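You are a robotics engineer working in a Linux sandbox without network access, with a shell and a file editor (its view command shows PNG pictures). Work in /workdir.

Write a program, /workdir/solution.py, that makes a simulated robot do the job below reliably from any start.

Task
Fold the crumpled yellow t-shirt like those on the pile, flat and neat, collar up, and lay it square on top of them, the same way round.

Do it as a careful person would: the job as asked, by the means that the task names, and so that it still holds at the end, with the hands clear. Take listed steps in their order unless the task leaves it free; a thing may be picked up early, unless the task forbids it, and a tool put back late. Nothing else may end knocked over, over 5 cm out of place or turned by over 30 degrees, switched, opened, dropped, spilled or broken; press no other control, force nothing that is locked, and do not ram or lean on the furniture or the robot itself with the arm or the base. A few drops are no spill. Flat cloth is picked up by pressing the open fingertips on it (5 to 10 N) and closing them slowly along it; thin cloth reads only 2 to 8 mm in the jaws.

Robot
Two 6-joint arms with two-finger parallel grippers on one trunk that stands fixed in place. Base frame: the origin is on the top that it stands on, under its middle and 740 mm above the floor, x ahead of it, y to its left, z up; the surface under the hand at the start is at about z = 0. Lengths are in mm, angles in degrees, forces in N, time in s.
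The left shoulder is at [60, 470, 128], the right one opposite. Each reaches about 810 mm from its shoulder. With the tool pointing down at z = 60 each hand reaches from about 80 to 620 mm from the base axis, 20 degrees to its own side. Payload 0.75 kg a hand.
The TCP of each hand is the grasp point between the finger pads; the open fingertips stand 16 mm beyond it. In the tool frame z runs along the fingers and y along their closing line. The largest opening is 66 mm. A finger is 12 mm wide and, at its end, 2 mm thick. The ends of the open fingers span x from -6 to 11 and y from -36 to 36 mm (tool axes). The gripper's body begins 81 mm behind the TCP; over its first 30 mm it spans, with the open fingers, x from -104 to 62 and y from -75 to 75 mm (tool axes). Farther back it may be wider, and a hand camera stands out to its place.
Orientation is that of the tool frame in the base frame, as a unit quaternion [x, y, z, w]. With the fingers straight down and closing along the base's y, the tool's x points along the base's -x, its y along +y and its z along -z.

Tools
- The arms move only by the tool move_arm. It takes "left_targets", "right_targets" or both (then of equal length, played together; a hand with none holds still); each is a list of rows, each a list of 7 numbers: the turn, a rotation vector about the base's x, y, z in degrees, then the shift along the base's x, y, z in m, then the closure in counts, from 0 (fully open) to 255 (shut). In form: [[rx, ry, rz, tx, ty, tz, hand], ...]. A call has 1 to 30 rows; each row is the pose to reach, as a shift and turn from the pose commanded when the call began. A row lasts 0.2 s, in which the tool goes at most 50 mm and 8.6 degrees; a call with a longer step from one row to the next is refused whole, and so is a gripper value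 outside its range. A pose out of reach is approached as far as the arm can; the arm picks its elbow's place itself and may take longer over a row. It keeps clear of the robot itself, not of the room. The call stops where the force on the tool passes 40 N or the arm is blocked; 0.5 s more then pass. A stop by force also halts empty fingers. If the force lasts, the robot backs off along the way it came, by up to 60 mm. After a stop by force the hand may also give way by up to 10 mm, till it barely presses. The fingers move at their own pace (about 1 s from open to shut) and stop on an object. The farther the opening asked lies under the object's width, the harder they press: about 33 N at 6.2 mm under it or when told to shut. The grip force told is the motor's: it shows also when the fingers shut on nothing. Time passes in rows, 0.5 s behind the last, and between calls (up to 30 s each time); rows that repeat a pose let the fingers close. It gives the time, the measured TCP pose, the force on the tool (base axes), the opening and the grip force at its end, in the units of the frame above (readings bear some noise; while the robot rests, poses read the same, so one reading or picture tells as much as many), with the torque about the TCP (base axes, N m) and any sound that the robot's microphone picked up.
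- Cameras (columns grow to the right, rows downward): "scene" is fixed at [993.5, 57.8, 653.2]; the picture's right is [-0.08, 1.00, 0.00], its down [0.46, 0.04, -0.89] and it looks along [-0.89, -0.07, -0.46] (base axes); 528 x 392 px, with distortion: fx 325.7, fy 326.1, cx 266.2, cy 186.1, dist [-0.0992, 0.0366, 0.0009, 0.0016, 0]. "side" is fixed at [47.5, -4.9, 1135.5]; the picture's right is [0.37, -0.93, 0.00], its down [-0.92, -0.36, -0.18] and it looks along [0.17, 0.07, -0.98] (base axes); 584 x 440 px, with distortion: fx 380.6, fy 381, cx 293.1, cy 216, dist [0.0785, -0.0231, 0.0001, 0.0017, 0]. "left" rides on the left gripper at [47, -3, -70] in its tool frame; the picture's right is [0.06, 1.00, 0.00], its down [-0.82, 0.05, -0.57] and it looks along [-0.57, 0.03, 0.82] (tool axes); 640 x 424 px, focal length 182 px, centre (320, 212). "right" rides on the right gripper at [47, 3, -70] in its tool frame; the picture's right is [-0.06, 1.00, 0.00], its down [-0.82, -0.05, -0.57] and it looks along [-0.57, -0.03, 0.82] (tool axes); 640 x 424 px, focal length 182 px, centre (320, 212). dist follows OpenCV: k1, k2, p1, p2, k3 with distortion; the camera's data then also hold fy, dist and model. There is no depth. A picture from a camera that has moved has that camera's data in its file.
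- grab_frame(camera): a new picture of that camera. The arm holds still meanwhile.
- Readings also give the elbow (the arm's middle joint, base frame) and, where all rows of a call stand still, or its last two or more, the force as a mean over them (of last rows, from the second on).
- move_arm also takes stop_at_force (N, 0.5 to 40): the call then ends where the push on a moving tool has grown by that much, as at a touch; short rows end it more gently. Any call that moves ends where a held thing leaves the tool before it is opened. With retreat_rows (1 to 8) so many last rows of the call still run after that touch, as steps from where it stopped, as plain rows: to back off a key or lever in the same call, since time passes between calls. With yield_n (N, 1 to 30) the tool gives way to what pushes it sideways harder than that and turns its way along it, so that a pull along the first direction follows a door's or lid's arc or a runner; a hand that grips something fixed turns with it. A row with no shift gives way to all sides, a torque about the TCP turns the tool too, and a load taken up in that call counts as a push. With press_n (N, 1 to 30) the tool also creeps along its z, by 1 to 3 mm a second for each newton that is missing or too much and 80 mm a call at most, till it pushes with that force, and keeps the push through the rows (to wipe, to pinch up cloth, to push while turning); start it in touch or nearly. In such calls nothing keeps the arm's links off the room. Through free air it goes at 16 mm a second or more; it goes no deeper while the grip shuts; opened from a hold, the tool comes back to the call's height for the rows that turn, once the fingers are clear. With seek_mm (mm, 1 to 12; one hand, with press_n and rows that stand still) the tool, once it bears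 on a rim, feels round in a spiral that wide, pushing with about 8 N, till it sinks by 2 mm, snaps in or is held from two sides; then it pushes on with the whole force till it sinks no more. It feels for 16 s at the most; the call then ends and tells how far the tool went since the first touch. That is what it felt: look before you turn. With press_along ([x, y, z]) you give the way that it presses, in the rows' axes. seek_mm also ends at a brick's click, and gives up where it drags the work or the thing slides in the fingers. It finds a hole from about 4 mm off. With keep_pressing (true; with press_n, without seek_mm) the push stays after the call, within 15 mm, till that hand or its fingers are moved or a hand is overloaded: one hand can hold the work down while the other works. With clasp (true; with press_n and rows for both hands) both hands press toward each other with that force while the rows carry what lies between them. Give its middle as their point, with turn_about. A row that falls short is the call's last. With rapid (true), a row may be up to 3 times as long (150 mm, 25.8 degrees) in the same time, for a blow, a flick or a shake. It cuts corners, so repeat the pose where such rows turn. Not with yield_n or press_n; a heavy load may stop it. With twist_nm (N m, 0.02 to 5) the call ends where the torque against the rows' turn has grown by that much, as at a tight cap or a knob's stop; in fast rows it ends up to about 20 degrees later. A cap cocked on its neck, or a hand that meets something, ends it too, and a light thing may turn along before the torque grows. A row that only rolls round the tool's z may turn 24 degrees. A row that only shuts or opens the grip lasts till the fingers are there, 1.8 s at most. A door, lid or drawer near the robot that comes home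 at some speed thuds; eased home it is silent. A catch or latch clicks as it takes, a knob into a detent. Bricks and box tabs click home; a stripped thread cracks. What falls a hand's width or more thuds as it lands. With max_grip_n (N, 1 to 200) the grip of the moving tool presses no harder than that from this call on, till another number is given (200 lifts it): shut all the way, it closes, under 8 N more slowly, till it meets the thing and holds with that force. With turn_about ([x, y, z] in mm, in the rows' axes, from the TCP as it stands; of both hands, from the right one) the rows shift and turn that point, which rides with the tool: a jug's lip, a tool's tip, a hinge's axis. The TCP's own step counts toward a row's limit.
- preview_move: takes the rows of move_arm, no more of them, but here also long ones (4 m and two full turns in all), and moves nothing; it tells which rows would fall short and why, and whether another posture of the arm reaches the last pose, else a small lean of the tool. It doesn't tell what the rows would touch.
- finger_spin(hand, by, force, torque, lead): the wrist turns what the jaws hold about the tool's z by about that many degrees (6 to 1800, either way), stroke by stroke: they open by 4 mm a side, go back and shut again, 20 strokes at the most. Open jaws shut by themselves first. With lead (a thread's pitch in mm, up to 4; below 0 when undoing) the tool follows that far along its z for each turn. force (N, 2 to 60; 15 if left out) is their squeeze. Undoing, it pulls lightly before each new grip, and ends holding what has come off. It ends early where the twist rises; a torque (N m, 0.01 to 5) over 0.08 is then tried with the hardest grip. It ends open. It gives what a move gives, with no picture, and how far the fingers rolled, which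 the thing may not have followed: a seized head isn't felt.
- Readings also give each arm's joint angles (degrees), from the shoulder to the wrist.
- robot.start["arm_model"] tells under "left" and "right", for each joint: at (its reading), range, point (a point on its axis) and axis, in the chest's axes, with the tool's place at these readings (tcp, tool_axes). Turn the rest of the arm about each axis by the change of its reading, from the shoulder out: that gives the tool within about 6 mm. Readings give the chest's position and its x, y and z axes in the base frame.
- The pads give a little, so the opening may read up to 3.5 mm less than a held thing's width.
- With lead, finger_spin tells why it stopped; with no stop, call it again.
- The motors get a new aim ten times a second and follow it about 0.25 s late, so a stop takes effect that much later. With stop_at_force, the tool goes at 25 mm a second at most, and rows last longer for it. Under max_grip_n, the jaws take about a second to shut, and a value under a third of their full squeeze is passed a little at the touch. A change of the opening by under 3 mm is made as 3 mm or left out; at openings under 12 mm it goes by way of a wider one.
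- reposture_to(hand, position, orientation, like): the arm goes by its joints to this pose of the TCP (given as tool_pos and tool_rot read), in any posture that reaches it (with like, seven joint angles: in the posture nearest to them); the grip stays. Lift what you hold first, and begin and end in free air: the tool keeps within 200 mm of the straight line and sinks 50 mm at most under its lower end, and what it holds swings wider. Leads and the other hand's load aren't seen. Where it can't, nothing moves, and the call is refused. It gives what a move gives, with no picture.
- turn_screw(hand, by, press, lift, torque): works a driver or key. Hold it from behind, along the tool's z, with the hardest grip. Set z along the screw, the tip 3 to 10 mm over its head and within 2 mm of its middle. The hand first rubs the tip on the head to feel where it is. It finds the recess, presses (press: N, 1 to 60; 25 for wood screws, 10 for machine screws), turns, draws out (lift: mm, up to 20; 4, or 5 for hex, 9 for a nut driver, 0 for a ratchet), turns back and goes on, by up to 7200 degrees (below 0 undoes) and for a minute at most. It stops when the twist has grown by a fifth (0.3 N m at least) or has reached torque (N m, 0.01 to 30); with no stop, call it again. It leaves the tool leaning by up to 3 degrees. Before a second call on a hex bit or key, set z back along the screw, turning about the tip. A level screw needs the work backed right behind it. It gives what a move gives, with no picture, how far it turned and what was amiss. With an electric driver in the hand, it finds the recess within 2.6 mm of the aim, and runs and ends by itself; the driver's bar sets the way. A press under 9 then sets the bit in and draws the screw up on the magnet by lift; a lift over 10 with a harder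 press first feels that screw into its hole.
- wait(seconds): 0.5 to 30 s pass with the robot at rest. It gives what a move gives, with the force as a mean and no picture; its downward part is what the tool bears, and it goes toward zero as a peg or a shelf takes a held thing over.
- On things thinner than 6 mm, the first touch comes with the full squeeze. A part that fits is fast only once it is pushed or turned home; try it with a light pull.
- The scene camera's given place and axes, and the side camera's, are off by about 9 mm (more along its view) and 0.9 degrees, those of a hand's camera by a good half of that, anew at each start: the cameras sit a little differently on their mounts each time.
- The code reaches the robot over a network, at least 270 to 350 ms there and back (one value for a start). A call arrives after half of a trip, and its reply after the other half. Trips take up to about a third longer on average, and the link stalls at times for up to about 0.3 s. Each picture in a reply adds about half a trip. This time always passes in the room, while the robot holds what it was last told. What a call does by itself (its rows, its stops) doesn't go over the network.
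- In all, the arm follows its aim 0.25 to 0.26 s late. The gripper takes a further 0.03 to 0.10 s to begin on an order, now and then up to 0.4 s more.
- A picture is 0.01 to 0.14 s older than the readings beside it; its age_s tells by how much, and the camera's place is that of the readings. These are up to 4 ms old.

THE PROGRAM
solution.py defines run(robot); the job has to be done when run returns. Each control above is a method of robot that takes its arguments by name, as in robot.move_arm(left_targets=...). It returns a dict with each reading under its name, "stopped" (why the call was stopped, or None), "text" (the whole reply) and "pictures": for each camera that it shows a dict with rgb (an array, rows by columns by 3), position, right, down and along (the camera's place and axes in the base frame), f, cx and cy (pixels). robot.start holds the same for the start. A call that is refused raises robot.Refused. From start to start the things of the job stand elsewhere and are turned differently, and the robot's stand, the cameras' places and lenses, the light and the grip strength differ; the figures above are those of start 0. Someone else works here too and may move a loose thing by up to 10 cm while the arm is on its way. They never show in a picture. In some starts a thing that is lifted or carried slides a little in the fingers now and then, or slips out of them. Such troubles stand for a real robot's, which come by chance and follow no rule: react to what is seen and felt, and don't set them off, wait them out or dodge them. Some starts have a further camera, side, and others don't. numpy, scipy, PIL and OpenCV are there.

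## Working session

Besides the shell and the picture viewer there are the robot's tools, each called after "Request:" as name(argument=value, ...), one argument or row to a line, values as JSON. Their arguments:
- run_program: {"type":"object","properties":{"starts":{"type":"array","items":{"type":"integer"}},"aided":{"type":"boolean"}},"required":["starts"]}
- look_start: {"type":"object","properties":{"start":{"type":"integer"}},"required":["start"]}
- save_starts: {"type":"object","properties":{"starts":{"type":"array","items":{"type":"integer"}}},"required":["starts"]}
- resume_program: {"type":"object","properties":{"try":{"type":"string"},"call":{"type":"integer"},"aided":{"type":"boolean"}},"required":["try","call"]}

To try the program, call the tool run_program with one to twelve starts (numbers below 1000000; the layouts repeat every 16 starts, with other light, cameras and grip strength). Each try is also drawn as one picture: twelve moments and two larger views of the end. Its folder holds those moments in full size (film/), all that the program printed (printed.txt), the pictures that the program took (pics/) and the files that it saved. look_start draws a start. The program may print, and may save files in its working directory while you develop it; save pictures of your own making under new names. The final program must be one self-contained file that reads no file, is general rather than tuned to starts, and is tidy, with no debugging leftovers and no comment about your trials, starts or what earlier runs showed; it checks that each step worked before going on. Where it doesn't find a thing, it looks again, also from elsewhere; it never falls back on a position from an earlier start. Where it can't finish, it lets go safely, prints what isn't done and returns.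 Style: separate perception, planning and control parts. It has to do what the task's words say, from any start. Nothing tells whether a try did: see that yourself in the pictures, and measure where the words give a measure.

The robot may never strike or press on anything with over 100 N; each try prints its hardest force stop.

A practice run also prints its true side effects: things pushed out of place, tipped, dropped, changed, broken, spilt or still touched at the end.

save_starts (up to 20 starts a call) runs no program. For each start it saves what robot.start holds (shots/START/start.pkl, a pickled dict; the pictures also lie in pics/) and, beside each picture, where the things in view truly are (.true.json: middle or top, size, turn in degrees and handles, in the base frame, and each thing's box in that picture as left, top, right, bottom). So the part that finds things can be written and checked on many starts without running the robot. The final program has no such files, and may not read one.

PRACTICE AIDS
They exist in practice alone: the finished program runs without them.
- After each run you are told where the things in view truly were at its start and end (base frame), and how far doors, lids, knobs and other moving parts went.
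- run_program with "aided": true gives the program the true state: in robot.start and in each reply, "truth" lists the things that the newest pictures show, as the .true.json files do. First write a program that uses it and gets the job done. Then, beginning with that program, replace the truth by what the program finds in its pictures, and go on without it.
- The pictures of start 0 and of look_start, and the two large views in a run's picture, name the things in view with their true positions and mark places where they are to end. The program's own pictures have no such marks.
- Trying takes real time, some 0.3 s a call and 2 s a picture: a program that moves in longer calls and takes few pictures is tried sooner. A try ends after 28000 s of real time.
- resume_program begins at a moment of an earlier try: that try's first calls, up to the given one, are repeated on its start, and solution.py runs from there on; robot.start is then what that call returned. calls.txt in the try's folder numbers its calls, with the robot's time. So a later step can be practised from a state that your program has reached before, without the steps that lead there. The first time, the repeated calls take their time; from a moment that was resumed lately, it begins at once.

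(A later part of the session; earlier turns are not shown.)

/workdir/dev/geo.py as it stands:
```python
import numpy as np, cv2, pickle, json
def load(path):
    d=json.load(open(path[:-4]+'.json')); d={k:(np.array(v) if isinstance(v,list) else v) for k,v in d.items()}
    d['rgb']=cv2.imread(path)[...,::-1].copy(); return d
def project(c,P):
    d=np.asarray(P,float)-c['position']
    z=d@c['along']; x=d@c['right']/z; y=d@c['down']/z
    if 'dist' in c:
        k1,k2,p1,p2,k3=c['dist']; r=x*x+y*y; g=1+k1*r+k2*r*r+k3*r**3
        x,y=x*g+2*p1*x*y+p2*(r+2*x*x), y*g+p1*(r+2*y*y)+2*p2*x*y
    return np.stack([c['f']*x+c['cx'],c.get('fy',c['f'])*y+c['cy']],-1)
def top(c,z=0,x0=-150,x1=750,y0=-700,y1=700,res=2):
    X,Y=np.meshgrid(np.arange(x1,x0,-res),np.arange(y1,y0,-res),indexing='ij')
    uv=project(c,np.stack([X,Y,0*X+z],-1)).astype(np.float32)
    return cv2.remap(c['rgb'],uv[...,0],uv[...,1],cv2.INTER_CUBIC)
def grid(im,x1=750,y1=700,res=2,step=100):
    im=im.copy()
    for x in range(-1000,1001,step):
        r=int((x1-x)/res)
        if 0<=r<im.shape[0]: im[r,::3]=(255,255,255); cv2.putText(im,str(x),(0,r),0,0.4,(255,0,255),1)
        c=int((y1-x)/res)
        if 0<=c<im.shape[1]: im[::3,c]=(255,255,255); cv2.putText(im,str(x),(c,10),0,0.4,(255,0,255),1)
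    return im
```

```bash
cd /workdir; cat src/f_ctl.py src/g_job.py
```

```text
# ======================================================================================
# Control: the hands
# ======================================================================================

ROW_SHIFT, ROW_TURN, MAX_ROWS = 49.0, 8.4, 30


def rows_along(route, pace, least):
    """Evenly timed rows along a route of {hand: state}, none longer than the pace allows."""
    states = {hand: np.array([stop[hand] for stop in route]) for hand in route[0]}
    effort = np.zeros(len(route) - 1)
    for hand in states:
        stances = Stances(hand, states[hand])
        turns = np.degrees((stances.rotation[1:] * stances.rotation[:-1].inv()).magnitude())
        effort = np.max([effort, length(np.diff(stances.tcp, axis=0)) / ROW_SHIFT, turns / ROW_TURN], axis=0)
    effort = np.r_[0, np.cumsum(effort / pace + 1e-6)]
    count = max(least, int(np.ceil(1.02 * effort[-1])))
    return [{hand: np.array([np.interp(done, effort, column) for column in states[hand].T]) for hand in states}
            for done in np.linspace(0, effort[-1], count + 1)[1:]]


class Hands:
    """Moves the two hands along fingertip paths.

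    It keeps each hand's wanted state and its commanded one, which leans as far as the arm needs."""

    def __init__(self, robot):
        self.robot, self.reply, self.room = robot, robot.start, Room()
        self.wanted, self.state = {}, {}
        for hand in HANDS:
            self.adopt_reading(hand, 0.0 if self.reply[f"{hand}_finger_force"] > 5 else min(OPEN, self.width(hand)))

    def width(self, hand):
        return self.reply[f"{hand}_gripper_width"]

    def holds(self, hand):
        return self.state[hand][OPENING] == 0 and self.width(hand) > 0.7

    def place(self, hand):
        """Where the fingertips were told to be."""
        return self.state[hand][PLACE].copy()

    def span(self):
        return length(self.place(LEFT)[:2] - self.place(RIGHT)[:2])

    def pose(self, hand):
        """The TCP's place and the tool's axes, as read."""
        return np.array(self.reply[f"{hand}_tool_pos"]), Rotation.from_quat(self.reply[f"{hand}_tool_rot"]).as_matrix()

    def lag(self, hand):
        """How far the hand stands off its command."""
        return self.pose(hand)[0] - Stances(hand, self.state[hand]).tcp[0]

    def others(self, hands):
        return {hand: self.state[hand] for hand in HANDS if hand not in hands}

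    def adopt_reading(self, hand, opening):
        position, axes = self.pose(hand)
        yaw, lean = attitude(axes, bearing(hand, position))
        self.wanted[hand] = self.state[hand] = np.r_[position + tip_offset(axes, opening), yaw, lean, opening]

    def move(self, paths, pace=1.0, trimmed=False, rigid=False):
        """Plays {hand: [Goal, ...]} together; raises Setback if a hand is stopped or falls short.

        A trimmed move aims off by as much as the hands now stand off their commands.
        A rigid one, for small moves about a stance that has been checked, does not lean."""
        trims = {hand: trimmed * np.clip(-self.lag(hand), -15, 15) for hand in paths}
        rows, wanted = self.plan(paths, pace, trims, rigid)
        for first in range(0, len(rows), MAX_ROWS):
            self.play(rows[first:first + MAX_ROWS], rapid=pace > 1)
        self.wanted.update(wanted)

    def carry(self, paths, pace=1.0, trimmed=False):
        """A move at whose end its hands must still hold the shirt."""
        self.move(paths, pace, trimmed)
        for hand in paths:
            if not self.holds(hand):
                raise Setback(f"the shirt slipped from the {hand} hand")

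    def plan(self, paths, pace, trims, rigid):
        """Rows of {hand: state}, and the states wanted at the end."""
        wanted, now = ({hand: states[hand] for hand in paths} for states in (self.wanted, self.state))
        rows = []
        for goals in zip_longest(*paths.values(), fillvalue=Goal()):
            ends = {hand: goal.after(wanted[hand], trims[hand]) for hand, goal in zip(paths, goals)}
            parts = 1 + int(max(length(ends[hand][PLACE] - wanted[hand][PLACE]) for hand in paths) / 60)
            route = [now]
            for share in np.arange(1, parts + 1) / parts:
                between = {hand: wanted[hand] + share * (ends[hand] - wanted[hand]) for hand in paths}
                route.append(between if rigid else leaning(between, route[-1], self.others(paths), self.room))
            rows += rows_along(route, pace, max(goal.rows for goal in goals))
            wanted, now = ends, route[-1]
        return rows, wanted

    def play(self, rows, rapid):
        arguments = {"rapid": True} if rapid else {}
        for hand in rows[0]:
            start, stances = Stances(hand, self.state[hand]), Stances(hand, [row[hand] for row in rows])
            arguments[f"{hand}_targets"] = np.c_[
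                (stances.rotation * start.rotation[0].inv()).as_rotvec(degrees=True), (stances.tcp - start.tcp) / 1000,
                np.clip(255 * (1 - stances.states[:, OPENING] / OPEN), 0, 255)].tolist()
        try:
            self.reply = self.robot.move_arm(**arguments)
        except self.robot.Refused as refusal:
            raise Setback(f"a move was refused: {refusal}")
        self.state.update(rows[-1])
        self.wanted.update(rows[-1])
        astray = [hand for hand in rows[0] if length(self.lag(hand)) > 45]
        if self.reply["stopped"] or astray:
            for hand in rows[0]:
                self.adopt_reading(hand, self.state[hand][OPENING])
            raise Setback(self.reply["stopped"] or f"the {astray[0]} hand fell short")

    def pinch_states(self, spots, pinch, floor):
        return cheapest({hand: pinch_offers(hand, np.r_[spot.inset(pinch.inset), floor + 10], spot.inward + 90,
                                            pinch.opening, pinch.strictness, pinch.tilts[hand])
                         for hand, spot in spots.items()}, self.others(spots), self.room)

    def reaches(self, hand, spot, pinch, floor=0.0):
        try:
            return bool(self.pinch_states({hand: spot}, pinch, floor))
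        except Setback:
            return False

    def approach(self, states, floor):
        """Brings the fingertips down to just above their places."""
        self.move({hand: [Goal((None, None, max(self.place(hand)[2], floor + 85))),
                          Goal((*state[:2], floor + 85), state[YAW], state[LEAN], state[OPENING]),
                          Goal((None, None, floor + 22), rows=2)] for hand, state in states.items()}, pace=2)

    def pinch(self, spots, pinch, floor=0.0):
        """Presses the open fingertips on the cloth and closes them; tries again, firmer, where they catch too little."""
        for attempt in range(3):
            states = self.pinch_states(spots, pinch, floor)
            if attempt:
                self.move({hand: [Goal(opening=pinch.opening), Goal((*state[:2], floor + 26), state[YAW], state[LEAN])]
                           for hand, state in states.items()}, pace=2)
            else:
                self.approach(states, floor)
            aims = {hand: state[:2] - 0.8 * np.clip(self.lag(hand)[:2], -8, 8) for hand, state in states.items()}
            self.move({hand: [Goal((*aim, floor - pinch.depth), rows=2), Goal(), Goal(opening=0), Goal((*aim, floor + LIFT))]
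                       for hand, aim in aims.items()}, rigid=True)
            spots = {hand: spot for hand, spot in spots.items()
                     if self.width(hand) <= pinch.least and not (attempt and self.holds(hand))}
            if not spots:
                return
            pinch = pinch._replace(inset=pinch.inset + pinch.creep, opening=min(OPEN, pinch.opening + 10),
                                   depth=pinch.depth + 4)
        raise Setback("the fingers did not catch the cloth")

    def release(self, hands=HANDS, opening=34):
        self.move({hand: [Goal(opening=opening), Goal(self.place(hand) + (0, 0, 55))] for hand in hands})

    def park(self, hands=HANDS):
        """Raises the hands, opens them and takes them out of the cameras' way."""
        paths = {}
        for hand in hands:
            place = self.place(hand)
            place[:2] += 0.15 * (PARK[hand][:2] - place[:2])
            paths[hand] = [Goal((*place[:2], max(place[2], 150))), Goal(PARK[hand], 0, (0, 0), OPEN)]
        self.move(paths, pace=1.8)

    def put_down(self):
        """Lays down whatever the hands hold and clears the table of them, as far as they can be moved."""
        holding = {hand: self.place(hand) for hand in HANDS if self.holds(hand)}
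        steps = [partial(self.park, [hand]) for hand in HANDS if hand not in holding]
        if holding:
            steps += [partial(self.move, lowering_paths(holding), 1.5), partial(self.release, holding)]
        shut = [hand for hand in HANDS if self.state[hand][OPENING] == 0 and hand not in holding]
        for step in [partial(self.release, shut)] * bool(shut) + steps + [self.park]:
            with suppress(Setback):
                step()


# ======================================================================================
# Control: the job
# ======================================================================================

STRICT_ATTEMPTS, LENIENT_ATTEMPTS = 4, 2


class Job:
    def __init__(self, robot):
        self.eyes, self.hands = Eyes(robot), Hands(robot)
        self.pile = None
        self.face_down = False

    def carry_out(self):
        """Folds and stacks the shirt, anew if it comes out badly; returns what is amiss in the end."""
        self.hands.park()
        self.hands.room = Room(self.eyes.shirt().view)
        faults = []
        for attempt in range(STRICT_ATTEMPTS + LENIENT_ATTEMPTS):
            strict = attempt < STRICT_ATTEMPTS
            try:
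                faults = self.fold_and_stack(strict)
                if not faults or not strict:
                    break
            except Setback as setback:
                faults = ["the shirt is not folded and stacked", str(setback)]
                self.hands.put_down()
        return faults

    def fold_and_stack(self, strict):
        self.pile = self.pile or self.view_pile("red")
        shirt, frame = self.spread()
        for side in (-1, 1):
            shirt = self.tuck(shirt, frame, side, first=side < 0)
        frame = shirt.squared(frame, 40, 370)
        faults = strip_faults(shirt, frame, self.pile)
        if faults and strict:
            raise Setback(faults[0])
        self.pile = self.view_pile("red")
        self.stack(shirt, frame)
        return packet_faults(self.view_pile("yellow"), self.pile)

    def view_pile(self, colour):
        """The packet on top of the pile, looked at from afar and from right above."""
        overview, shirt = self.eyes.search(colour, self.pile.top if self.pile else 0.0)
        place = shirt.points.mean(axis=0)
        for tries_left in (1, 0):
            self.hands.move({RIGHT: lookout_path(place)}, pace=1.5)
            closeup = self.eyes.photo(RIGHT)
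            self.hands.park([RIGHT])
            try:
                return top_of_pile(overview, closeup, colour)
            except Setback:
                if not tries_left:
                    raise
            overview, place = self.eyes.search(colour, 0.0)[0], place - (0, 40)

    def spread(self):
        """Brings the shirt flat and face up beside the pile; returns it with its frame."""
        drape, shirt = flat_drape(self.pile), self.eyes.shirt()
        hem = None if self.face_down else shirt.hem()
        for tries_left in (2, 1, 0):
            self.drape_by_hem(hem or self.open_out(shirt), drape)
            shirt = self.eyes.shirt()
            self.face_down = not shirt.shows_print()
            try:
                if self.face_down:
                    raise Setback("the shirt lies face down")
                return shirt, flat_frame(shirt, drape.frame)
            except Setback:
                if not tries_left:
                    raise
            hem = None if self.face_down else shirt.far_corners(Frame(drape.frame.origin, drape.frame.axis + 180))

    def open_out(self, shirt):
        """Opens the shirt between the hands, changing corners until its hem shows; returns the hem's corners."""
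        self.take_both_ends(shirt)
        for changes_left in (3, 2, 1, 0):
            self.drape(OPENING_DRAPE, min(self.hands.span() + 5, 480))
            shirt = self.eyes.shirt()
            hem = shirt.hem() or shirt.rolled_hem(OPENING_DRAPE.frame)
            if hem:
                self.hands.release()
                return hem
            changes = corners_to_change_to(shirt, {hand: self.hands.place(hand)[:2] for hand in HANDS})
            changes = [change for change in changes if self.hands.reaches(*change, CORNER_PINCH)]
            if not changes or not changes_left:
                raise Setback("the shirt's hem does not show")
            hand, corner = changes[0]
            self.hands.release([hand])
            self.hands.pinch({hand: corner}, CORNER_PINCH)

    def take_both_ends(self, shirt):
        """The left hand hangs the shirt and lays it in a line; the right one takes the end that hung lowest."""
        corners = corners_to_hang_by(shirt, self.face_down)
        for _ in range(3):
            if self.pile.covers(shirt.points.mean(axis=0), margin=30):
                corners = corners_to_hang_by(self.eyes.shirt(self.pile.top + 20), False)
            if not self.take_corner(LEFT, corners):
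                self.take_corner(RIGHT, corners)
                raise Setback("the shirt lay out of the left hand's reach")
            rise, fall = hanging_paths(self.hands.place(LEFT))
            self.hands.carry({LEFT: rise}, pace=1.6)
            self.hands.carry({LEFT: fall}, pace=1.2)
            shirt, hold = self.eyes.shirt(), self.hands.place(LEFT)[:2]
            for corner in corners_to_open_by(shirt, hold):
                if self.hands.reaches(RIGHT, corner, CORNER_PINCH):
                    self.hands.pinch({RIGHT: corner}, CORNER_PINCH)
                    return
            corners = sorted(shirt.corners(), key=lambda corner: -length(corner.place - hold))
            self.hands.release([LEFT])
        raise Setback("the shirt does not hang out to its length")

    def take_corner(self, hand, corners):
        """Pinches the first of the corners that the hand reaches, on the pile or clear of it; False if there is none."""
        for corner in corners:
            if self.pile.covers(corner.inset(PILE_PINCH.inset), margin=-8):
                pinch, floor = PILE_PINCH, self.pile.top
            elif self.pile.covers(corner.inset(HEAP_PINCH.inset), margin=30):
                continue
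            else:
                pinch, floor = HEAP_PINCH, 0.0
            if self.hands.reaches(hand, corner, pinch, floor):
                self.hands.pinch({hand: corner}, pinch, floor)
                return True
        return False

    def drape(self, drape, span, yaws=None):
        rise, fall = draping_paths(drape, self.hands.wanted, span, yaws)
        self.hands.carry(rise, pace=1.4)
        self.hands.carry(fall)

    def drape_by_hem(self, hem, drape):
        spots = hem_spots(hem)
        self.hands.pinch(spots, HEM_PINCH)
        turn = wrap(drape.frame.axis + 90 - heading(spots[LEFT].place - spots[RIGHT].place))
        self.drape(drape, self.hands.span() - 10, {hand: self.hands.wanted[hand][YAW] + turn for hand in HANDS})
        self.hands.release()
        self.hands.park()

    def tuck(self, shirt, frame, side, first):
        """Tucks one side of the shirt under it; returns the shirt as it lies then."""
        spots, ends, inward = fold_line(shirt, frame, side, (self.pile.size[0] - FLARE) / 2, first)
        self.hands.pinch(spots, FOLD_PINCH)
        for paths in tucking_paths(ends, inward, self.hands.wanted):
            self.hands.carry(paths)
        self.hands.release(opening=26)
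        self.hands.park()
        return self.eyes.shirt(7.0)

    def take_crease(self, shirt, frame):
        """Pinches the strip. A first touch tells how high the table is and how far the print's band is from each hand."""
        hands, (across, along) = self.hands, frame.basis
        states = hands.pinch_states(crease_spots(shirt, frame, self.pile), CREASE_PINCH, 0.0)
        hands.approach({hand: np.r_[state[:2] + (FIRST_TOUCH + 20) * along, state[2:]] for hand, state in states.items()}, 20.0)
        hands.move({hand: [Goal((*state[:2] + FIRST_TOUCH * along, 22), state[YAW], state[LEAN]),
                           Goal((None, None, -4), rows=3), Goal()] for hand, state in states.items()}, rigid=True)
        lags = {hand: hands.lag(hand) for hand in HANDS}
        edges = {hand: band_edge(self.eyes.photo(hand).data["rgb"], SIDE[hand]) for hand in HANDS}
        press, close = {}, {}
        for hand, lag in lags.items():
            floor = hands.place(hand)[2] + lag[2] - STRIP_THICKNESS
            shift = -FIRST_TOUCH if None in edges.values() else edges[hand] - BAND_TO_CREASE
            aim = hands.place(hand)[:2] + shift * along - 0.5 * (lag[:2] @ across) * across
            press[hand] = [Goal((None, None, floor + 24)), Goal((*aim, None)), Goal((None, None, floor + 2), rows=2),
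                           Goal((*aim + TAUT * SIDE[hand] * across, floor - CREASE_PINCH.depth)), Goal()]
            close[hand] = [Goal(opening=0), Goal((None, None, floor + LIFT))]
        hands.move(press, rigid=True)
        hands.move(close, rigid=True)

    def stack(self, shirt, frame):
        """Lays the strip doubled on the pile, and lays it again while it does not come down square."""
        hands, pile = self.hands, self.pile
        self.take_crease(shirt, frame)
        paths = partial(carrying_paths, top=pile.top, grip=dict(hands.wanted), axis=frame.axis)
        bed = Frame(pile.frame.at(0, -pile.size[1] / 2), pile.frame.axis)
        hands.carry({hand: [Goal(hands.place(hand) + (0, 0, 225)), *path] for hand, path in paths(HANGING, bed).items()})
        for tries_left in (2, 1, 0):
            for route in LANDING:
                hands.carry(paths(route, bed), trimmed=True)
            better = better_bed(bed, self.eyes.shirt(pile.top + 10), pile)
            if not better or not tries_left:
                break
            hands.carry(paths(PEELING, bed))
            bed = better
        hands.move({hand: [Goal(opening=30), *path] for hand, path in paths(BRUSHING, bed).items()}, trimmed=True)
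        hands.park()


def run(robot):
    job = Job(robot)
    try:
        faults = job.carry_out()
    except Exception as error:
        job.hands.put_down()
        faults = ["the shirt is not folded and stacked", str(error)]
    print("Not done: " + "; ".join(faults) if faults else "The shirt lies folded on the pile.")
```

```bash
cd /workdir; cat dev/spy.py dev/v16.py dev/build.py dev/ed.py; ls dev
```

```text
"""Runs dev/sol.py with logging; variants are set by the caller."""
import sys; sys.path.insert(0, '/workdir/dev')
import sol, traceback
from sol import *
from wrap import *
R = [None]
def after(owner, name, tell):
    f = getattr(owner, name)
    def g(*a, **k):
        try: r = f(*a, **k)
        except Setback as e: log('SETBACK in', name, ':', e); raise
        except Exception: log('ERROR in', name, traceback.format_exc()); raise
        tell(r, *a, **k); return r
    setattr(owner, name, g)
def looked(r, eyes, height=4.0):
    name = sys._getframe(2).f_code.co_name; draw(R[0], r.view.rgb, name, [], [c.place for c in r.corners()]); log('LOOK', name, 'area', int(area(r.mask)//100))
after(sol.Eyes, 'shirt', looked)
after(sol.Hands, 'pinch', lambda r, H, spots, p, floor=0: [log('PINCH', h, s.inset(p.inset), tuple(p), 'dev', round(wrap(H.state[h][YAW]-s.inward, 180)), 'lean', H.state[h][LEAN], 'held', H.width(h), 'at', H.place(h)+H.lag(h)) for h, s in spots.items()])
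after(sol, 'flat_frame', lambda fr, s, bed: log('FLAT', fr.origin, round(fr.axis), 'W', s.sides(fr, 20), s.sides(fr, 100), 'neck', s.neck(fr), 'u', fr.local(s.points).min(0), fr.local(s.points).max(0)))
after(sol, 'fold_line', lambda r, s, fr, side, F, first: log('FOLD', side, round(F), 'spots', *[fr.local(r[0][h].place) for h in HANDS[::-1]], 'ends', *[fr.local(r[1][h]) for h in HANDS[::-1]]))
after(sol, 'strip_faults', lambda r, s, fr, pile: log('STRIP', fr.origin, round(fr.axis), *[s.sides(fr, v) for v in (25, 100, 200, 300, 370)], 'neck', s.neck(fr), r))
after(sol, 'packet_faults', lambda r, p, pile: log('RESULT', pile.frame.local(p.frame.origin), round(p.frame.axis-pile.frame.axis), p.size, round(area(p.shirt.mask)/np.prod(p.size), 2), 'neck', p.shirt.neck(p.frame), 'rise', round(p.top-pile.top), r))
def piled(p, o, c, colour):
    log('PILE', colour, p.frame.origin, round(p.frame.axis, 1), p.size, round(p.top))
    if colour == 'yellow': draw(R[0], p.shirt.view.rgb, 'pile', [p.shirt.border])
after(sol, 'top_of_pile', piled)
after(sol.Job, 'fold_and_stack', lambda r, *a: log('ATTEMPT', r))
after(sol.Job, 'carry_out', lambda r, *a: log('END', r))
def before(owner, name, do):
    f = getattr(owner, name)
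    def g(*a, **k): do(*a, **k); return f(*a, **k)
    setattr(owner, name, g)
def limit(seconds):
    def check(*a, **k):
        if R[0].t > seconds: raise RuntimeError('out of time')
    before(sol.Job, 'drape', check); before(sol.Job, 'take_both_ends', check)
def run(robot):
    R[0] = Logged(robot); sol.run(R[0])
import sys; sys.path.insert(0, '/workdir/dev')
from spy import *
import copy
limit(125)
sol.STRICT_ATTEMPTS, sol.LENIENT_ATTEMPTS = 0, 1
K = (START-16) % 12
INSET, DEPTH, ROLL = (34, 44, 53)[K % 3], (7, 12)[K // 3 % 2], (0, 11)[K // 6]
sol.CREASE_PINCH = CREASE_PINCH._replace(inset=INSET, depth=DEPTH)
PILE_LANDING = ((252, 188, 20, ROLL), (212, 180, 15, ROLL), *sol.LANDING[2:]) if ROLL else sol.LANDING
log('VARIANT inset', INSET, 'depth', DEPTH, 'roll', ROLL)
def pics(*names):
    for n in names: R[0].grab_frame(camera=n)
def tell(n, H):
    out = []
    for h in HANDS:
        t = H.fingertips(h); a = Stances(h, H.state[h]).rotation.as_matrix()[0]
        out += ['|', H.state[h][:6], 'lag', H.lag(h), 'pitch %.1f/%.1f' % (heading([66, t[0, 2]-t[1, 2]]), np.degrees(a[2, 1])), 'z %.1f %.1f' % tuple(t[:, 2]), 'F', np.array(H.reply[h+'_wrist_force']), H.width(h)]
    log(n, *out)
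def moved(r, H, paths, *a, **k):
    who = sys._getframe(2).f_code.co_name
    if who in ('level', 'take_crease'):
        tell(who.upper(), H)
        if who == 'take_crease' and len(paths[LEFT]) == 5:
            log('CHECK', *[sol.band_edge(R[0].grab_frame(camera=h)['pictures'][h]['rgb'], SIDE[h]) for h in HANDS])
        if who == 'take_crease' and len(paths[LEFT]) == 2: pics('left', 'right')
after(sol.Hands, 'move', moved)
after(sol.Hands, 'level', lambda r, *a: log('LEVELS', *['%.1f' % v for d in r for v in d.values()]))
after(sol, 'band_edge', lambda r, *a: log('EDGE', r))
def stack(job, shirt, frame):
    H = job.hands
    job.take_crease(shirt, frame); states = dict(H.wanted)
    table = copy.copy(job.pile); table.top = 0; table.frame = Frame((258, -10), 0)
    sol.LANDING = ((290, 232, 0, ROLL), (212, 180, 0, ROLL), *PILE_LANDING[2:])
    lift, lay, settle, brush = stacking_paths(frame, states, table)
    H.carry(lift); tell('HUNG', H); pics('scene')
    H.carry(lay, trimmed=True); H.carry(settle, trimmed=True); tell('TRIAL', H); pics('side')
    H.carry({h: [Goal((*table.frame.at(SIDE[h]*H.span()/2, 30), 170)), Goal((*table.frame.at(SIDE[h]*H.span()/2, 90), 250))] for h in HANDS})
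    sol.LANDING = PILE_LANDING
    lift, lay, settle, brush = stacking_paths(frame, states, job.pile)
    H.carry({h: p[1:] for h, p in lift.items()}); tell('HUNG', H); pics('scene')
    H.carry(lay, trimmed=True); tell('LOW', H)
    H.carry(settle, trimmed=True); tell('LAID', H); pics('side')
    H.move(brush, trimmed=True)
    H.park(); pics('scene')
sol.Job.stack = stack
import glob, sys
out = sys.argv[1] if len(sys.argv) > 1 else '/workdir/dev/sol.py'
open(out, 'w').write(''.join(open(f).read() for f in sorted(glob.glob('/workdir/src/[a-z]_*.py'))))
def sub(f,a,b):
    f='/workdir/'+f; s=open(f).read(); assert s.count(a)==1,(f,a,s.count(a)); open(f,'w').write(s.replace(a,b))
__pycache__
build.py
cloth.py
col.py
ctl.py
data.py
ed.py
exp.py
exp1.py
exp2.py
exp3.py
exp4.py
exp5.py
exp6.py
flare.py
flare2.py
geo.py
hc.py
jit.py
lib.py
m1.py
mock.py
mont.py
oct.py
old
prof.py
prof2.py
sc.py
seq.py
seq2.py
sheet.py
sol.py
spy.py
stages.py
tab.py
tband.py
tcal.py
tchange.py
tcover.py
tedge.py
tf2.py
tfeas.py
thand.py
tline.py
tmask.py
tneck.py
tnew.py
tpile.py
treg.py
tshape.py
tstereo.py
v13.py
v14.py
v15.py
v16.py
wrap.py
zoom.py
```

```bash
cd /workdir; cat dev/wrap.py; cat dev/zoom.py; sed -n 1,200p dev/mock.py | head -150; ls runs | tail -30; ls
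```

```text
"""Logging wrapper for development runs."""
import os, time, builtins, numpy as np, cv2
np.set_printoptions(precision=0, suppress=True, linewidth=220)
LOG = open('log.txt', 'w', buffering=1)
START = int(''.join(c for c in os.getcwd().split('start')[-1].split('_')[0] if c.isdigit()))
def log(*a): builtins.print(*a, file=LOG)
class Logged:
    def __init__(s, robot):
        s.robot = robot; s.start = robot.start; s.Refused = robot.Refused; s.n = 0; s.t = 0; s.truth = None; s.things = []; s.note(robot.start)
    def note(s, r):
        s.t = r.get('t', s.t); s.cpu = time.process_time()
        for t in r.get('truth', []):
            if 'yellow' in t['name']: s.truth = t
        s.things = r.get('truth', s.things)
    def move_arm(s, **kw):
        t = time.time(); cpu = time.process_time()-s.cpu; r = s.robot.move_arm(**kw); s.n += 1; s.note(r)
        log('  #%d t=%.1f real=%.0f cpu=%.1f' % (s.n, s.t, time.time()-t, cpu), *[f"| {h[0]} {np.array(r[h+'_tool_pos'])} F{np.array(r[h+'_wrist_force'])} w{r[h+'_gripper_width']}" for h in ('left', 'right') if h+'_targets' in kw], r['stopped'] or '')
        return r
    def grab_frame(s, camera):
        r = s.robot.grab_frame(camera=camera); s.n += 1; s.note(r)
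        if s.truth and camera == 'side': log('  #%d pic' % s.n, np.array(s.truth['own_corners']).round().astype(int).tolist(), s.truth['neck'], s.truth['lies_open'], s.truth['top_z'])
        return r
    def __getattr__(s, k):
        def f(**kw):
            r = getattr(s.robot, k)(**kw); s.n += 1; s.note(r); return r
        return f
def px(p): return np.round((np.array((380, 650))-1-(np.asarray(p, float)[..., :2]-(-100., -620.))/2)[..., ::-1]).astype(np.int32)
def draw(robot, rgb, name, lines=(), dots=()):
    im = np.ascontiguousarray(rgb[::-1, ::-1].astype(np.uint8))
    for l, c in zip(lines, [(255, 0, 255), (0, 255, 255), (0, 255, 0), (255, 255, 255)]*3): cv2.polylines(im, [px(l)], True, c, 1)
    for d in dots: cv2.circle(im, tuple(map(int, px(d))), 4, (0, 255, 0), 1)
    t = robot.truth
    if t:
        for k, q in zip(['H1', 'H2', 'S1', 'S2', 'N'], t['own_corners']+[t['neck']]):
            u = tuple(map(int, px(q))); cv2.circle(im, u, 2, (255, 0, 0), -1); cv2.putText(im, k, u, 0, .4, (0, 0, 255), 1)
    cv2.imwrite(f'v{robot.n:03d}_{name}.png', im[..., ::-1])
import sys, glob, os; sys.path.insert(0,'/workdir/dev')
import geo
from lib import *
# zoom.py out cols x0,x1,y0,y1,res,z  run:start:call ...
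out, cols = sys.argv[1], int(sys.argv[2]); x0,x1,y0,y1,res,z = map(float, sys.argv[3].split(',')); ims=[]
for a in sys.argv[4:]:
    r,s,c = a.split(':'); d=f'/workdir/runs/{r}_start{s}/pics'; fs=sorted(glob.glob(d+'/*_side.png'))
    p0=geo.load(fs[1]); cam=Camera(p0); cam.calibrate(p0['rgb']); p=geo.load(fs[int(c)] if c[0] in '-+' else f'{d}/{int(c):03d}_side.png')
    X,Y=np.meshgrid(np.arange(x1,x0,-res),np.arange(y1,y0,-res),indexing='ij'); uv=cam.project(np.dstack([X,Y,0*X+z])).astype(np.float32)
    im=cv2.remap(p['rgb'],uv[...,0],uv[...,1],cv2.INTER_CUBIC)
    for g in range(-600,700,50):
        if x0<g<x1: im[int((x1-g)/res),::6]=255; cv2.putText(im,str(g),(0,int((x1-g)/res)),0,.3,(0,0,0))
        if y0<g<y1: im[::6,int((y1-g)/res)]=255; cv2.putText(im,str(g),(int((y1-g)/res),8),0,.3,(0,0,0))
    cv2.putText(im,a,(30,im.shape[0]-4),0,.45,(255,255,255)); ims.append(im)
ims+=[0*ims[0]]*(-len(ims)%cols)
cv2.imwrite(out,np.vstack([np.hstack(ims[i:i+cols]) for i in range(0,len(ims),cols)])[...,::-1])
"""Mock robot on the local cloth model."""
import sys, os, pickle, json, time, numpy as np, cv2
sys.path.insert(0, '/workdir/dev')
from scipy.spatial.transform import Rotation as R
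import cloth, geo, ctl
H = ('left', 'right')
def box(c, M, half):
    s = np.array([[i, j, k] for i in (-1, 1) for j in (-1, 1) for k in (-1, 1)])*half
    v = c + s@M.T
    return v[[[0,1,3],[0,3,2],[4,5,7],[4,7,6],[0,1,5],[0,5,4],[2,3,7],[2,7,6],[0,2,6],[0,6,4],[1,3,7],[1,7,5]]]
def link(a, b, w):
    z = (b-a)/np.linalg.norm(b-a); x = np.cross(z, [0.01, 0.02, 1]); x /= np.linalg.norm(x)
    return box((a+b)/2, np.c_[x, np.cross(z, x), z], [w, w, np.linalg.norm(b-a)/2])
class Mock:
    class Refused(Exception): pass
    def __init__(s, start, seed=0, flat=None, slip=0, true_camera=None, **kw):
        s.rng = np.random.default_rng(seed); s.c = cloth.Cloth(**kw); s.t = 0; s.slip = slip; s.calls = 0
        st = pickle.load(open(f'/workdir/shots/{start}/start.pkl', 'rb')); s.cams = st['pictures']; s.bg = {}; s.true = {}
        y = [t for t in json.load(open(f'/workdir/shots/{start}/pics/000_side.true.json'))['things'] if 'yellow' in t['name']][0]
        for k in ('side', 'scene'):
            c = s.cams[k]; m = np.zeros(c['rgb'].shape[:2], np.uint8); a = np.linspace(0, 6.28, 30)
            hsv = cv2.cvtColor(c['rgb'], cv2.COLOR_RGB2HSV_FULL)
            cv2.fillConvexPoly(m, cv2.convexHull(np.vstack([geo.project(c, np.c_[y['centre'][0]+145*np.cos(a), y['centre'][1]+145*np.sin(a), 0*a+z]) for z in (0, 60)]).astype(np.int32)), 1)
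            q = ((hsv[..., 1] > 100) & (hsv[..., 0] > 22) & (hsv[..., 0] < 45) & (m > 0)).astype(np.uint8); m[:] = 0
            if q.any(): cv2.fillConvexPoly(m, cv2.convexHull(cv2.findNonZero(q)), 1)
            s.bg[k] = cv2.inpaint(c['rgb'], cv2.dilate(m, np.ones((9, 9))), 5, cv2.INPAINT_TELEA)
            s.true[k] = true_camera(c) if true_camera else c
        s.cp = {h: np.array(st[h+'_tool_pos']) for h in H}; s.cr = {h: R.from_quat(st[h+'_tool_rot']) for h in H}
        s.p = dict(s.cp); s.r = dict(s.cr); s.cw = {h: 66. for h in H}; s.w = dict(s.cw); s.hold = {h: None for h in H}; s.F = {h: 0 for h in H}
        s.err = {h: np.r_[s.rng.normal(0, 2.5, 2), 0] for h in H}; s.tex = cloth.texture(); s.quiet = 0; s.frames = []
        c = s.c; a = s.rng.uniform(0, 360)
        if flat is not None:
            x, yy, a, up = flat; uv = (c.uv-(0, 200))*(1 if up else -1, 1)
            c.X[:] = R.from_euler('z', a-90, degrees=True).apply(np.c_[uv, 0*uv[:, 0]+1.5])+(x, yy, 0)
        else:
            c.X[:] = R.from_euler('z', a, degrees=True).apply(np.c_[(c.uv-(0, 200))*(s.rng.choice([-1, 1]), 1), 0*c.uv[:, 0]+1.5])+(330, 150, 0)
            k = [s.rng.integers(len(c.X))]; p = c.X[k].copy(); top = np.array([[330, 150, 480]]); c.P[5] = 6
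            for i in range(90): c.step(k, p+(top-p)*min(1, i/60))
            for i in range(70): c.step(k, top-[20*np.sin(i/6), 20*np.cos(i/9)-20, 400*i/70])
            for i in range(40): c.step()
            c.P[5] = 3; c.X[:, :2] += np.array(y['centre'][:2])+(40, 0)-c.X[:, :2].mean(0); c.V[:] = 0
        s.start = {**st, **s.reply(), 'pictures': {k: s.picture(k) for k in ('side', 'scene')}}
    def truth(s):
        k = s.c.X[s.c.keys].round().tolist()
        return [dict(name='yellow t-shirt', own_corners=k[:4], neck=k[4], lies_open=0, top_z=round(s.c.X[:, 2].max()))]
    def reply(s, stopped=None):
        d = dict(stopped=stopped, text='', t=round(s.t, 1), pictures={}, truth=s.truth())
        for h in H:
            d.update({h+'_tool_pos': s.p[h].round(1).tolist(), h+'_tool_rot': s.r[h].as_quat().tolist(), h+'_wrist_force': [0, 0, round(s.F[h], 1)], h+'_gripper_width': round(s.w[h], 1), h+'_finger_force': 25*(s.cw[h] < 1)})
        return d
    def support(s, p):
        P = s.c.P; return P[14] if P[10] < p[0] < P[11] and P[12] < p[1] < P[13] else 0
    def tick(s):
        s.t += 0.02; idx = []; tg = []; X = s.c.X; near = False; lost = None
        for h in H:
            s.p[h] = s.p[h]+(s.cp[h]-s.p[h])*0.13; s.r[h] = R.from_rotvec((s.cr[h]*s.r[h].inv()).as_rotvec()*0.13)*s.r[h]
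            M = s.r[h].as_matrix(); tip = s.p[h]+16*M[:, 2]; low = tip[2]+min(11*M[2, 0], -6*M[2, 0])-abs(M[2, 1])*s.w[h]/2; fl = s.support(tip)
            loc = (X-s.p[h]-s.err[h])@M; G = s.hold[h]
            under = (np.hypot(*(X[:, :2]-tip[:2]).T) < 14) & (X[:, 2] < fl+30)
            fl += 0 if G or s.cw[h] < 1 else min(under.sum(), 6)*1.
            s.F[h] = max(0, fl-(s.cp[h][2]-s.p[h][2]+low))*2 if low < fl+0.5 else 0
            if low < fl: s.p[h] = s.p[h]+(0, 0, fl-low)
            w0 = s.w[h]; s.w[h] += np.clip(s.cw[h]-w0, -1.4, 1.4)
            if G is None and s.cw[h] < w0-0.5 and w0 > 15 and low < fl+4:
                k = np.nonzero((abs(loc[:, 0]-2.5) < 13) & (abs(loc[:, 1]) < w0/2+4) & (loc[:, 2] > -25))[0]
                if len(k) and w0 > 15: G = s.hold[h] = dict(k=k, loc=loc[k], w0=w0, wmin=min(2+len(k)*0.5, 12), share=1.)
            if G and s.cw[h] > G['w0']*G['share']+4 and s.w[h] > G['wmin']+5: G = s.hold[h] = None
            if G and s.slip and s.w[h] < G['wmin']+1 and low > 80 and s.rng.random() < s.slip*0.02: G = s.hold[h] = None; lost = h
            if G:
                s.w[h] = max(s.w[h], G['wmin']); f = G['share'] = min(G['share'], s.w[h]/G['w0']); q = G['loc'].copy(); g = np.sqrt(1-f*f)
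                up = np.maximum(G['w0']/2-abs(q[:, 1]), 0); lay = 16-q[:, 2]
                q[:, 1] = q[:, 1]*f+np.sign(q[:, 1])*g*(1+0.5*(lay-lay.min())); q[:, 2] -= up*g*0.9
                idx += list(G['k']); tg += list(s.p[h]+s.err[h]+q@M.T)
        if idx or s.quiet < 25:
            s.c.step(np.array(idx, int), np.array(tg)); s.quiet = 0 if idx else s.quiet+1 if np.percentile(abs(s.c.V), 97)/s.c.P[0] < 12 else 0
            if s.quiet == 25: s.c.V[:] = 0
        return lost
    def run_for(s, T):
        for _ in range(round(T/0.02)): s.tick()
    def move_arm(s, left_targets=None, right_targets=None, rapid=False, **kw):
        s.calls += 1; rows = {h: np.array(v, float) for h, v in zip(H, (left_targets, right_targets)) if v is not None}; k = 3 if rapid else 1
        assert len({len(v) for v in rows.values()}) == 1 and all(1 <= len(v) <= 30 for v in rows.values())
        P = {}; Q = {}; W = {}
        for h, v in rows.items():
            P[h] = np.vstack([s.cp[h], s.cp[h]+1000*v[:, 3:6]]); Q[h] = [s.cr[h]]+[R.from_rotvec(a, degrees=True)*s.cr[h] for a in v[:, :3]]; W[h] = 66*(1-v[:, 6]/255)
            assert np.linalg.norm(np.diff(P[h], axis=0), axis=1).max() <= 50*k and 0 <= v[:, 6].min() and v[:, 6].max() <= 255
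            assert max(np.degrees((a*b.inv()).magnitude()) for a, b in zip(Q[h], Q[h][1:])) <= 8.6*k
            for p, q in zip(P[h][1:], Q[h][1:]):
                d, j = ctl.ik(h, p, q)
                if d > 596 or j[1] > 69 or abs(j[4]) > 124 or abs(j[3]) > 110 or abs(j[5]) > 172: print('MOCK reach', h, p, d, j)
        s.run_for(0.16); stopped = None
        for i in range(len(next(iter(rows.values())))):
            for f in np.arange(1, 11)/10:
                for h in rows:
                    s.cp[h] = P[h][i]*(1-f)+P[h][i+1]*f; s.cr[h] = R.from_rotvec((Q[h][i+1]*Q[h][i].inv()).as_rotvec()*f)*Q[h][i]; s.cw[h] = W[h][i]
                lost = s.tick()
                if lost: stopped = f'stopped in row {i} ({lost} hand): the held thing left the tool; the commanded pose is now the measured one'
            if all(np.allclose(P[h][i], P[h][i+1]) for h in rows):
                for _ in range(50):
                    if all(abs(s.w[h]-s.cw[h]) < 1 or (s.hold[h] and s.w[h] <= s.hold[h]['wmin']) for h in rows): break
                    s.tick()
            if s.hold['left'] and s.hold['right']:
                a, b = s.hold['left']['k'], s.hold['right']['k']
                ex = (np.linalg.norm(s.c.X[a][:, None]-s.c.X[b], axis=2)-np.linalg.norm(s.c.uv[a][:, None]-s.c.uv[b], axis=2)).max()
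                if ex > 18: print('MOCK overstretch', round(ex))
            if stopped: break
        s.run_for(0.5)
        if stopped: s.cp = dict(s.p); s.cr = dict(s.r)
        r = s.reply(stopped); s.run_for(0.18); s.frames.append(s.film()); return r
    def wait(s, seconds): s.run_for(seconds); return s.reply()
    def scene_tris(s):
        out = []
        for h in H:
            M = s.r[h].as_matrix(); p = s.p[h]+s.err[h]; w = p-200*M[:, 2]; d, j = ctl.ik(h, s.p[h], s.r[h])
            out += [box(p+M@[2, y*(s.w[h]/2+4), -32], M, [7, 4, 48]) for y in (-1, 1)]+[box(p+M@[0, 0, -97], M, [25, 70, 16]), box(p+M@[-70, 0, -95], M, [25, 22, 16]), link(p-110*M[:, 2], w, 28)]
            if j is not None:
                a, b = np.radians([j[0], j[1]+11.3]); e = ctl.SH[h]+306*np.array([np.sin(b)*np.cos(a), np.sin(b)*np.sin(a), np.cos(b)]); out += [link(e, w, 26), link(ctl.SH[h], e, 20)]
        return np.vstack(out)
    def render(s, c, bg):
        X, T = s.c.X, s.c.T; tri = np.vstack([X[T], s.scene_tris()]); hh, ww = bg.shape[:2]
        G = cloth.raster(np.concatenate([geo.project(c, tri)*2+0.5, ((tri-c['position'])@c['along'])[..., None]], -1), 2*ww, 2*hh)
        im = cv2.resize(bg, (2*ww, 2*hh)); k = G[..., 1].round().astype(int); im[k >= len(T)] = (52, 52, 54); m = (k >= 0) & (k < len(T))
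        k = k[m]; b = np.c_[1-G[m][:, 2]-G[m][:, 3], G[m][:, 2:]]; uv = np.einsum('ij,ijk->ik', b, s.c.uv[T[k]])
        n = np.cross(X[T[:, 1]]-X[T[:, 0]], X[T[:, 2]]-X[T[:, 0]]); vn = 0*X
        for i in range(3): np.add.at(vn, T[:, i], n)
        vn /= np.linalg.norm(vn, axis=1)[:, None]; front = (n*(c['position']-X[T[:, 0]])).sum(1)[k] > 0
        N = np.einsum('ij,ijk->ik', b, vn[T[k]]); u, v = (uv[:, 0]+260).astype(int), uv[:, 1].astype(int).clip(0)
        col = np.where(front[:, None], s.tex[0][v, u], s.tex[1][v, u])*(0.55+0.45*abs(N[:, 2:]))
        z = np.zeros(m.shape, np.float32); z[m] = np.einsum('ij,ij->i', b, X[T[k], 2]); ao = 1-np.clip((cv2.GaussianBlur(z, (0, 0), 5)-z)*0.06, 0, 0.4)
        im[m] = col; im = cv2.resize((im*ao[..., None]).astype(np.float32), (ww, hh), interpolation=cv2.INTER_AREA)
        return np.clip(cv2.GaussianBlur(im, (0, 0), 0.6)+s.rng.normal(0, 2, im.shape), 0, 255).astype(np.uint8)
    def film(s):
        c = dict(position=np.array([900., 40, 1000]), right=np.array([0, 1., 0]), down=np.array([0.83, 0, -0.558]), along=np.array([-0.558, 0, -0.83]), f=270, cx=160, cy=125)
        bg = np.full((220, 320, 3), 170, np.uint8); P = s.c.P
        cv2.fillPoly(bg, [geo.project(c, [[P[10], P[12], P[14]], [P[11], P[12], P[14]], [P[11], P[13], P[14]], [P[10], P[13], P[14]]]).astype(np.int32)], (190, 80, 70))
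        im = s.render(c, bg); cv2.putText(im, '%d %.0fs x%d' % (s.calls, s.t, s.c.N[6]), (42, 34), 0, .45, (0, 0, 0)); return im
    def picture(s, k):
        if k in s.bg: return {**s.cams[k], 'rgb': s.render(s.true[k], s.bg[k])}
        M = s.r[k].as_matrix(); y = 1 if k == 'left' else -1; c = dict(position=s.p[k]+M@[47, -3*y, -70], right=M@[0, 1., 0], down=M@[-.821, 0, -.571], along=M@[-.571, 0, .821], f=182, cx=320, cy=212)
        u, v = np.meshgrid(np.arange(640.), np.arange(424.)); d = ((u-320)/182)[..., None]*c['right']+((v-212)/182)[..., None]*c['down']+c['along']
        P = c['position']+d*((52-c['position'][2])/np.minimum(d[..., 2:], -0.05)); q = geo.project(s.true['side'], P).astype(np.float32)
        tris, s.scene_tris = s.scene_tris, lambda: np.zeros((0, 3, 3)); im = s.render(c, cv2.remap(s.bg['side'], q[..., 0], q[..., 1], cv2.INTER_LINEAR)); s.scene_tris = tris
        return {**c, 'rgb': im}
    def grab_frame(s, camera): s.calls += 1; s.run_for(0.4); return dict(pictures={camera: s.picture(camera)}, truth=s.truth(), stopped=None, text='')
    def save_film(s, path, cols=6):
        f = [cv2.resize(a[20:200, 40:280], (200, 150), interpolation=cv2.INTER_AREA) for a in s.frames]; cols = 8; f += [0*f[0]]*(-len(f) % cols)
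        cv2.imwrite(path, np.vstack([np.hstack(f[i:i+cols]) for i in range(0, len(f), cols)])[..., ::-1])
if __name__ == '__main__':
    import runpy, traceback
    start = int(sys.argv[1]); kw = eval('dict(%s)' % (sys.argv[3] if len(sys.argv) > 3 else '')); d = f'/workdir/mock/m_start{start}'
014_start22
014_start23
014_start24
014_start25
014_start26
014_start27
015_start16
015_start17
015_start18
015_start19
015_start20
015_start21
015_start22
015_start23
015_start24
015_start25
015_start26
015_start27
016_start16
016_start18
016_start19
016_start20
016_start21
016_start22
016_start23
016_start24
016_start25
016_start26
016_start27
016_start29
dev
mock
pics
runs
shots
solution.py
src
start0
view
```

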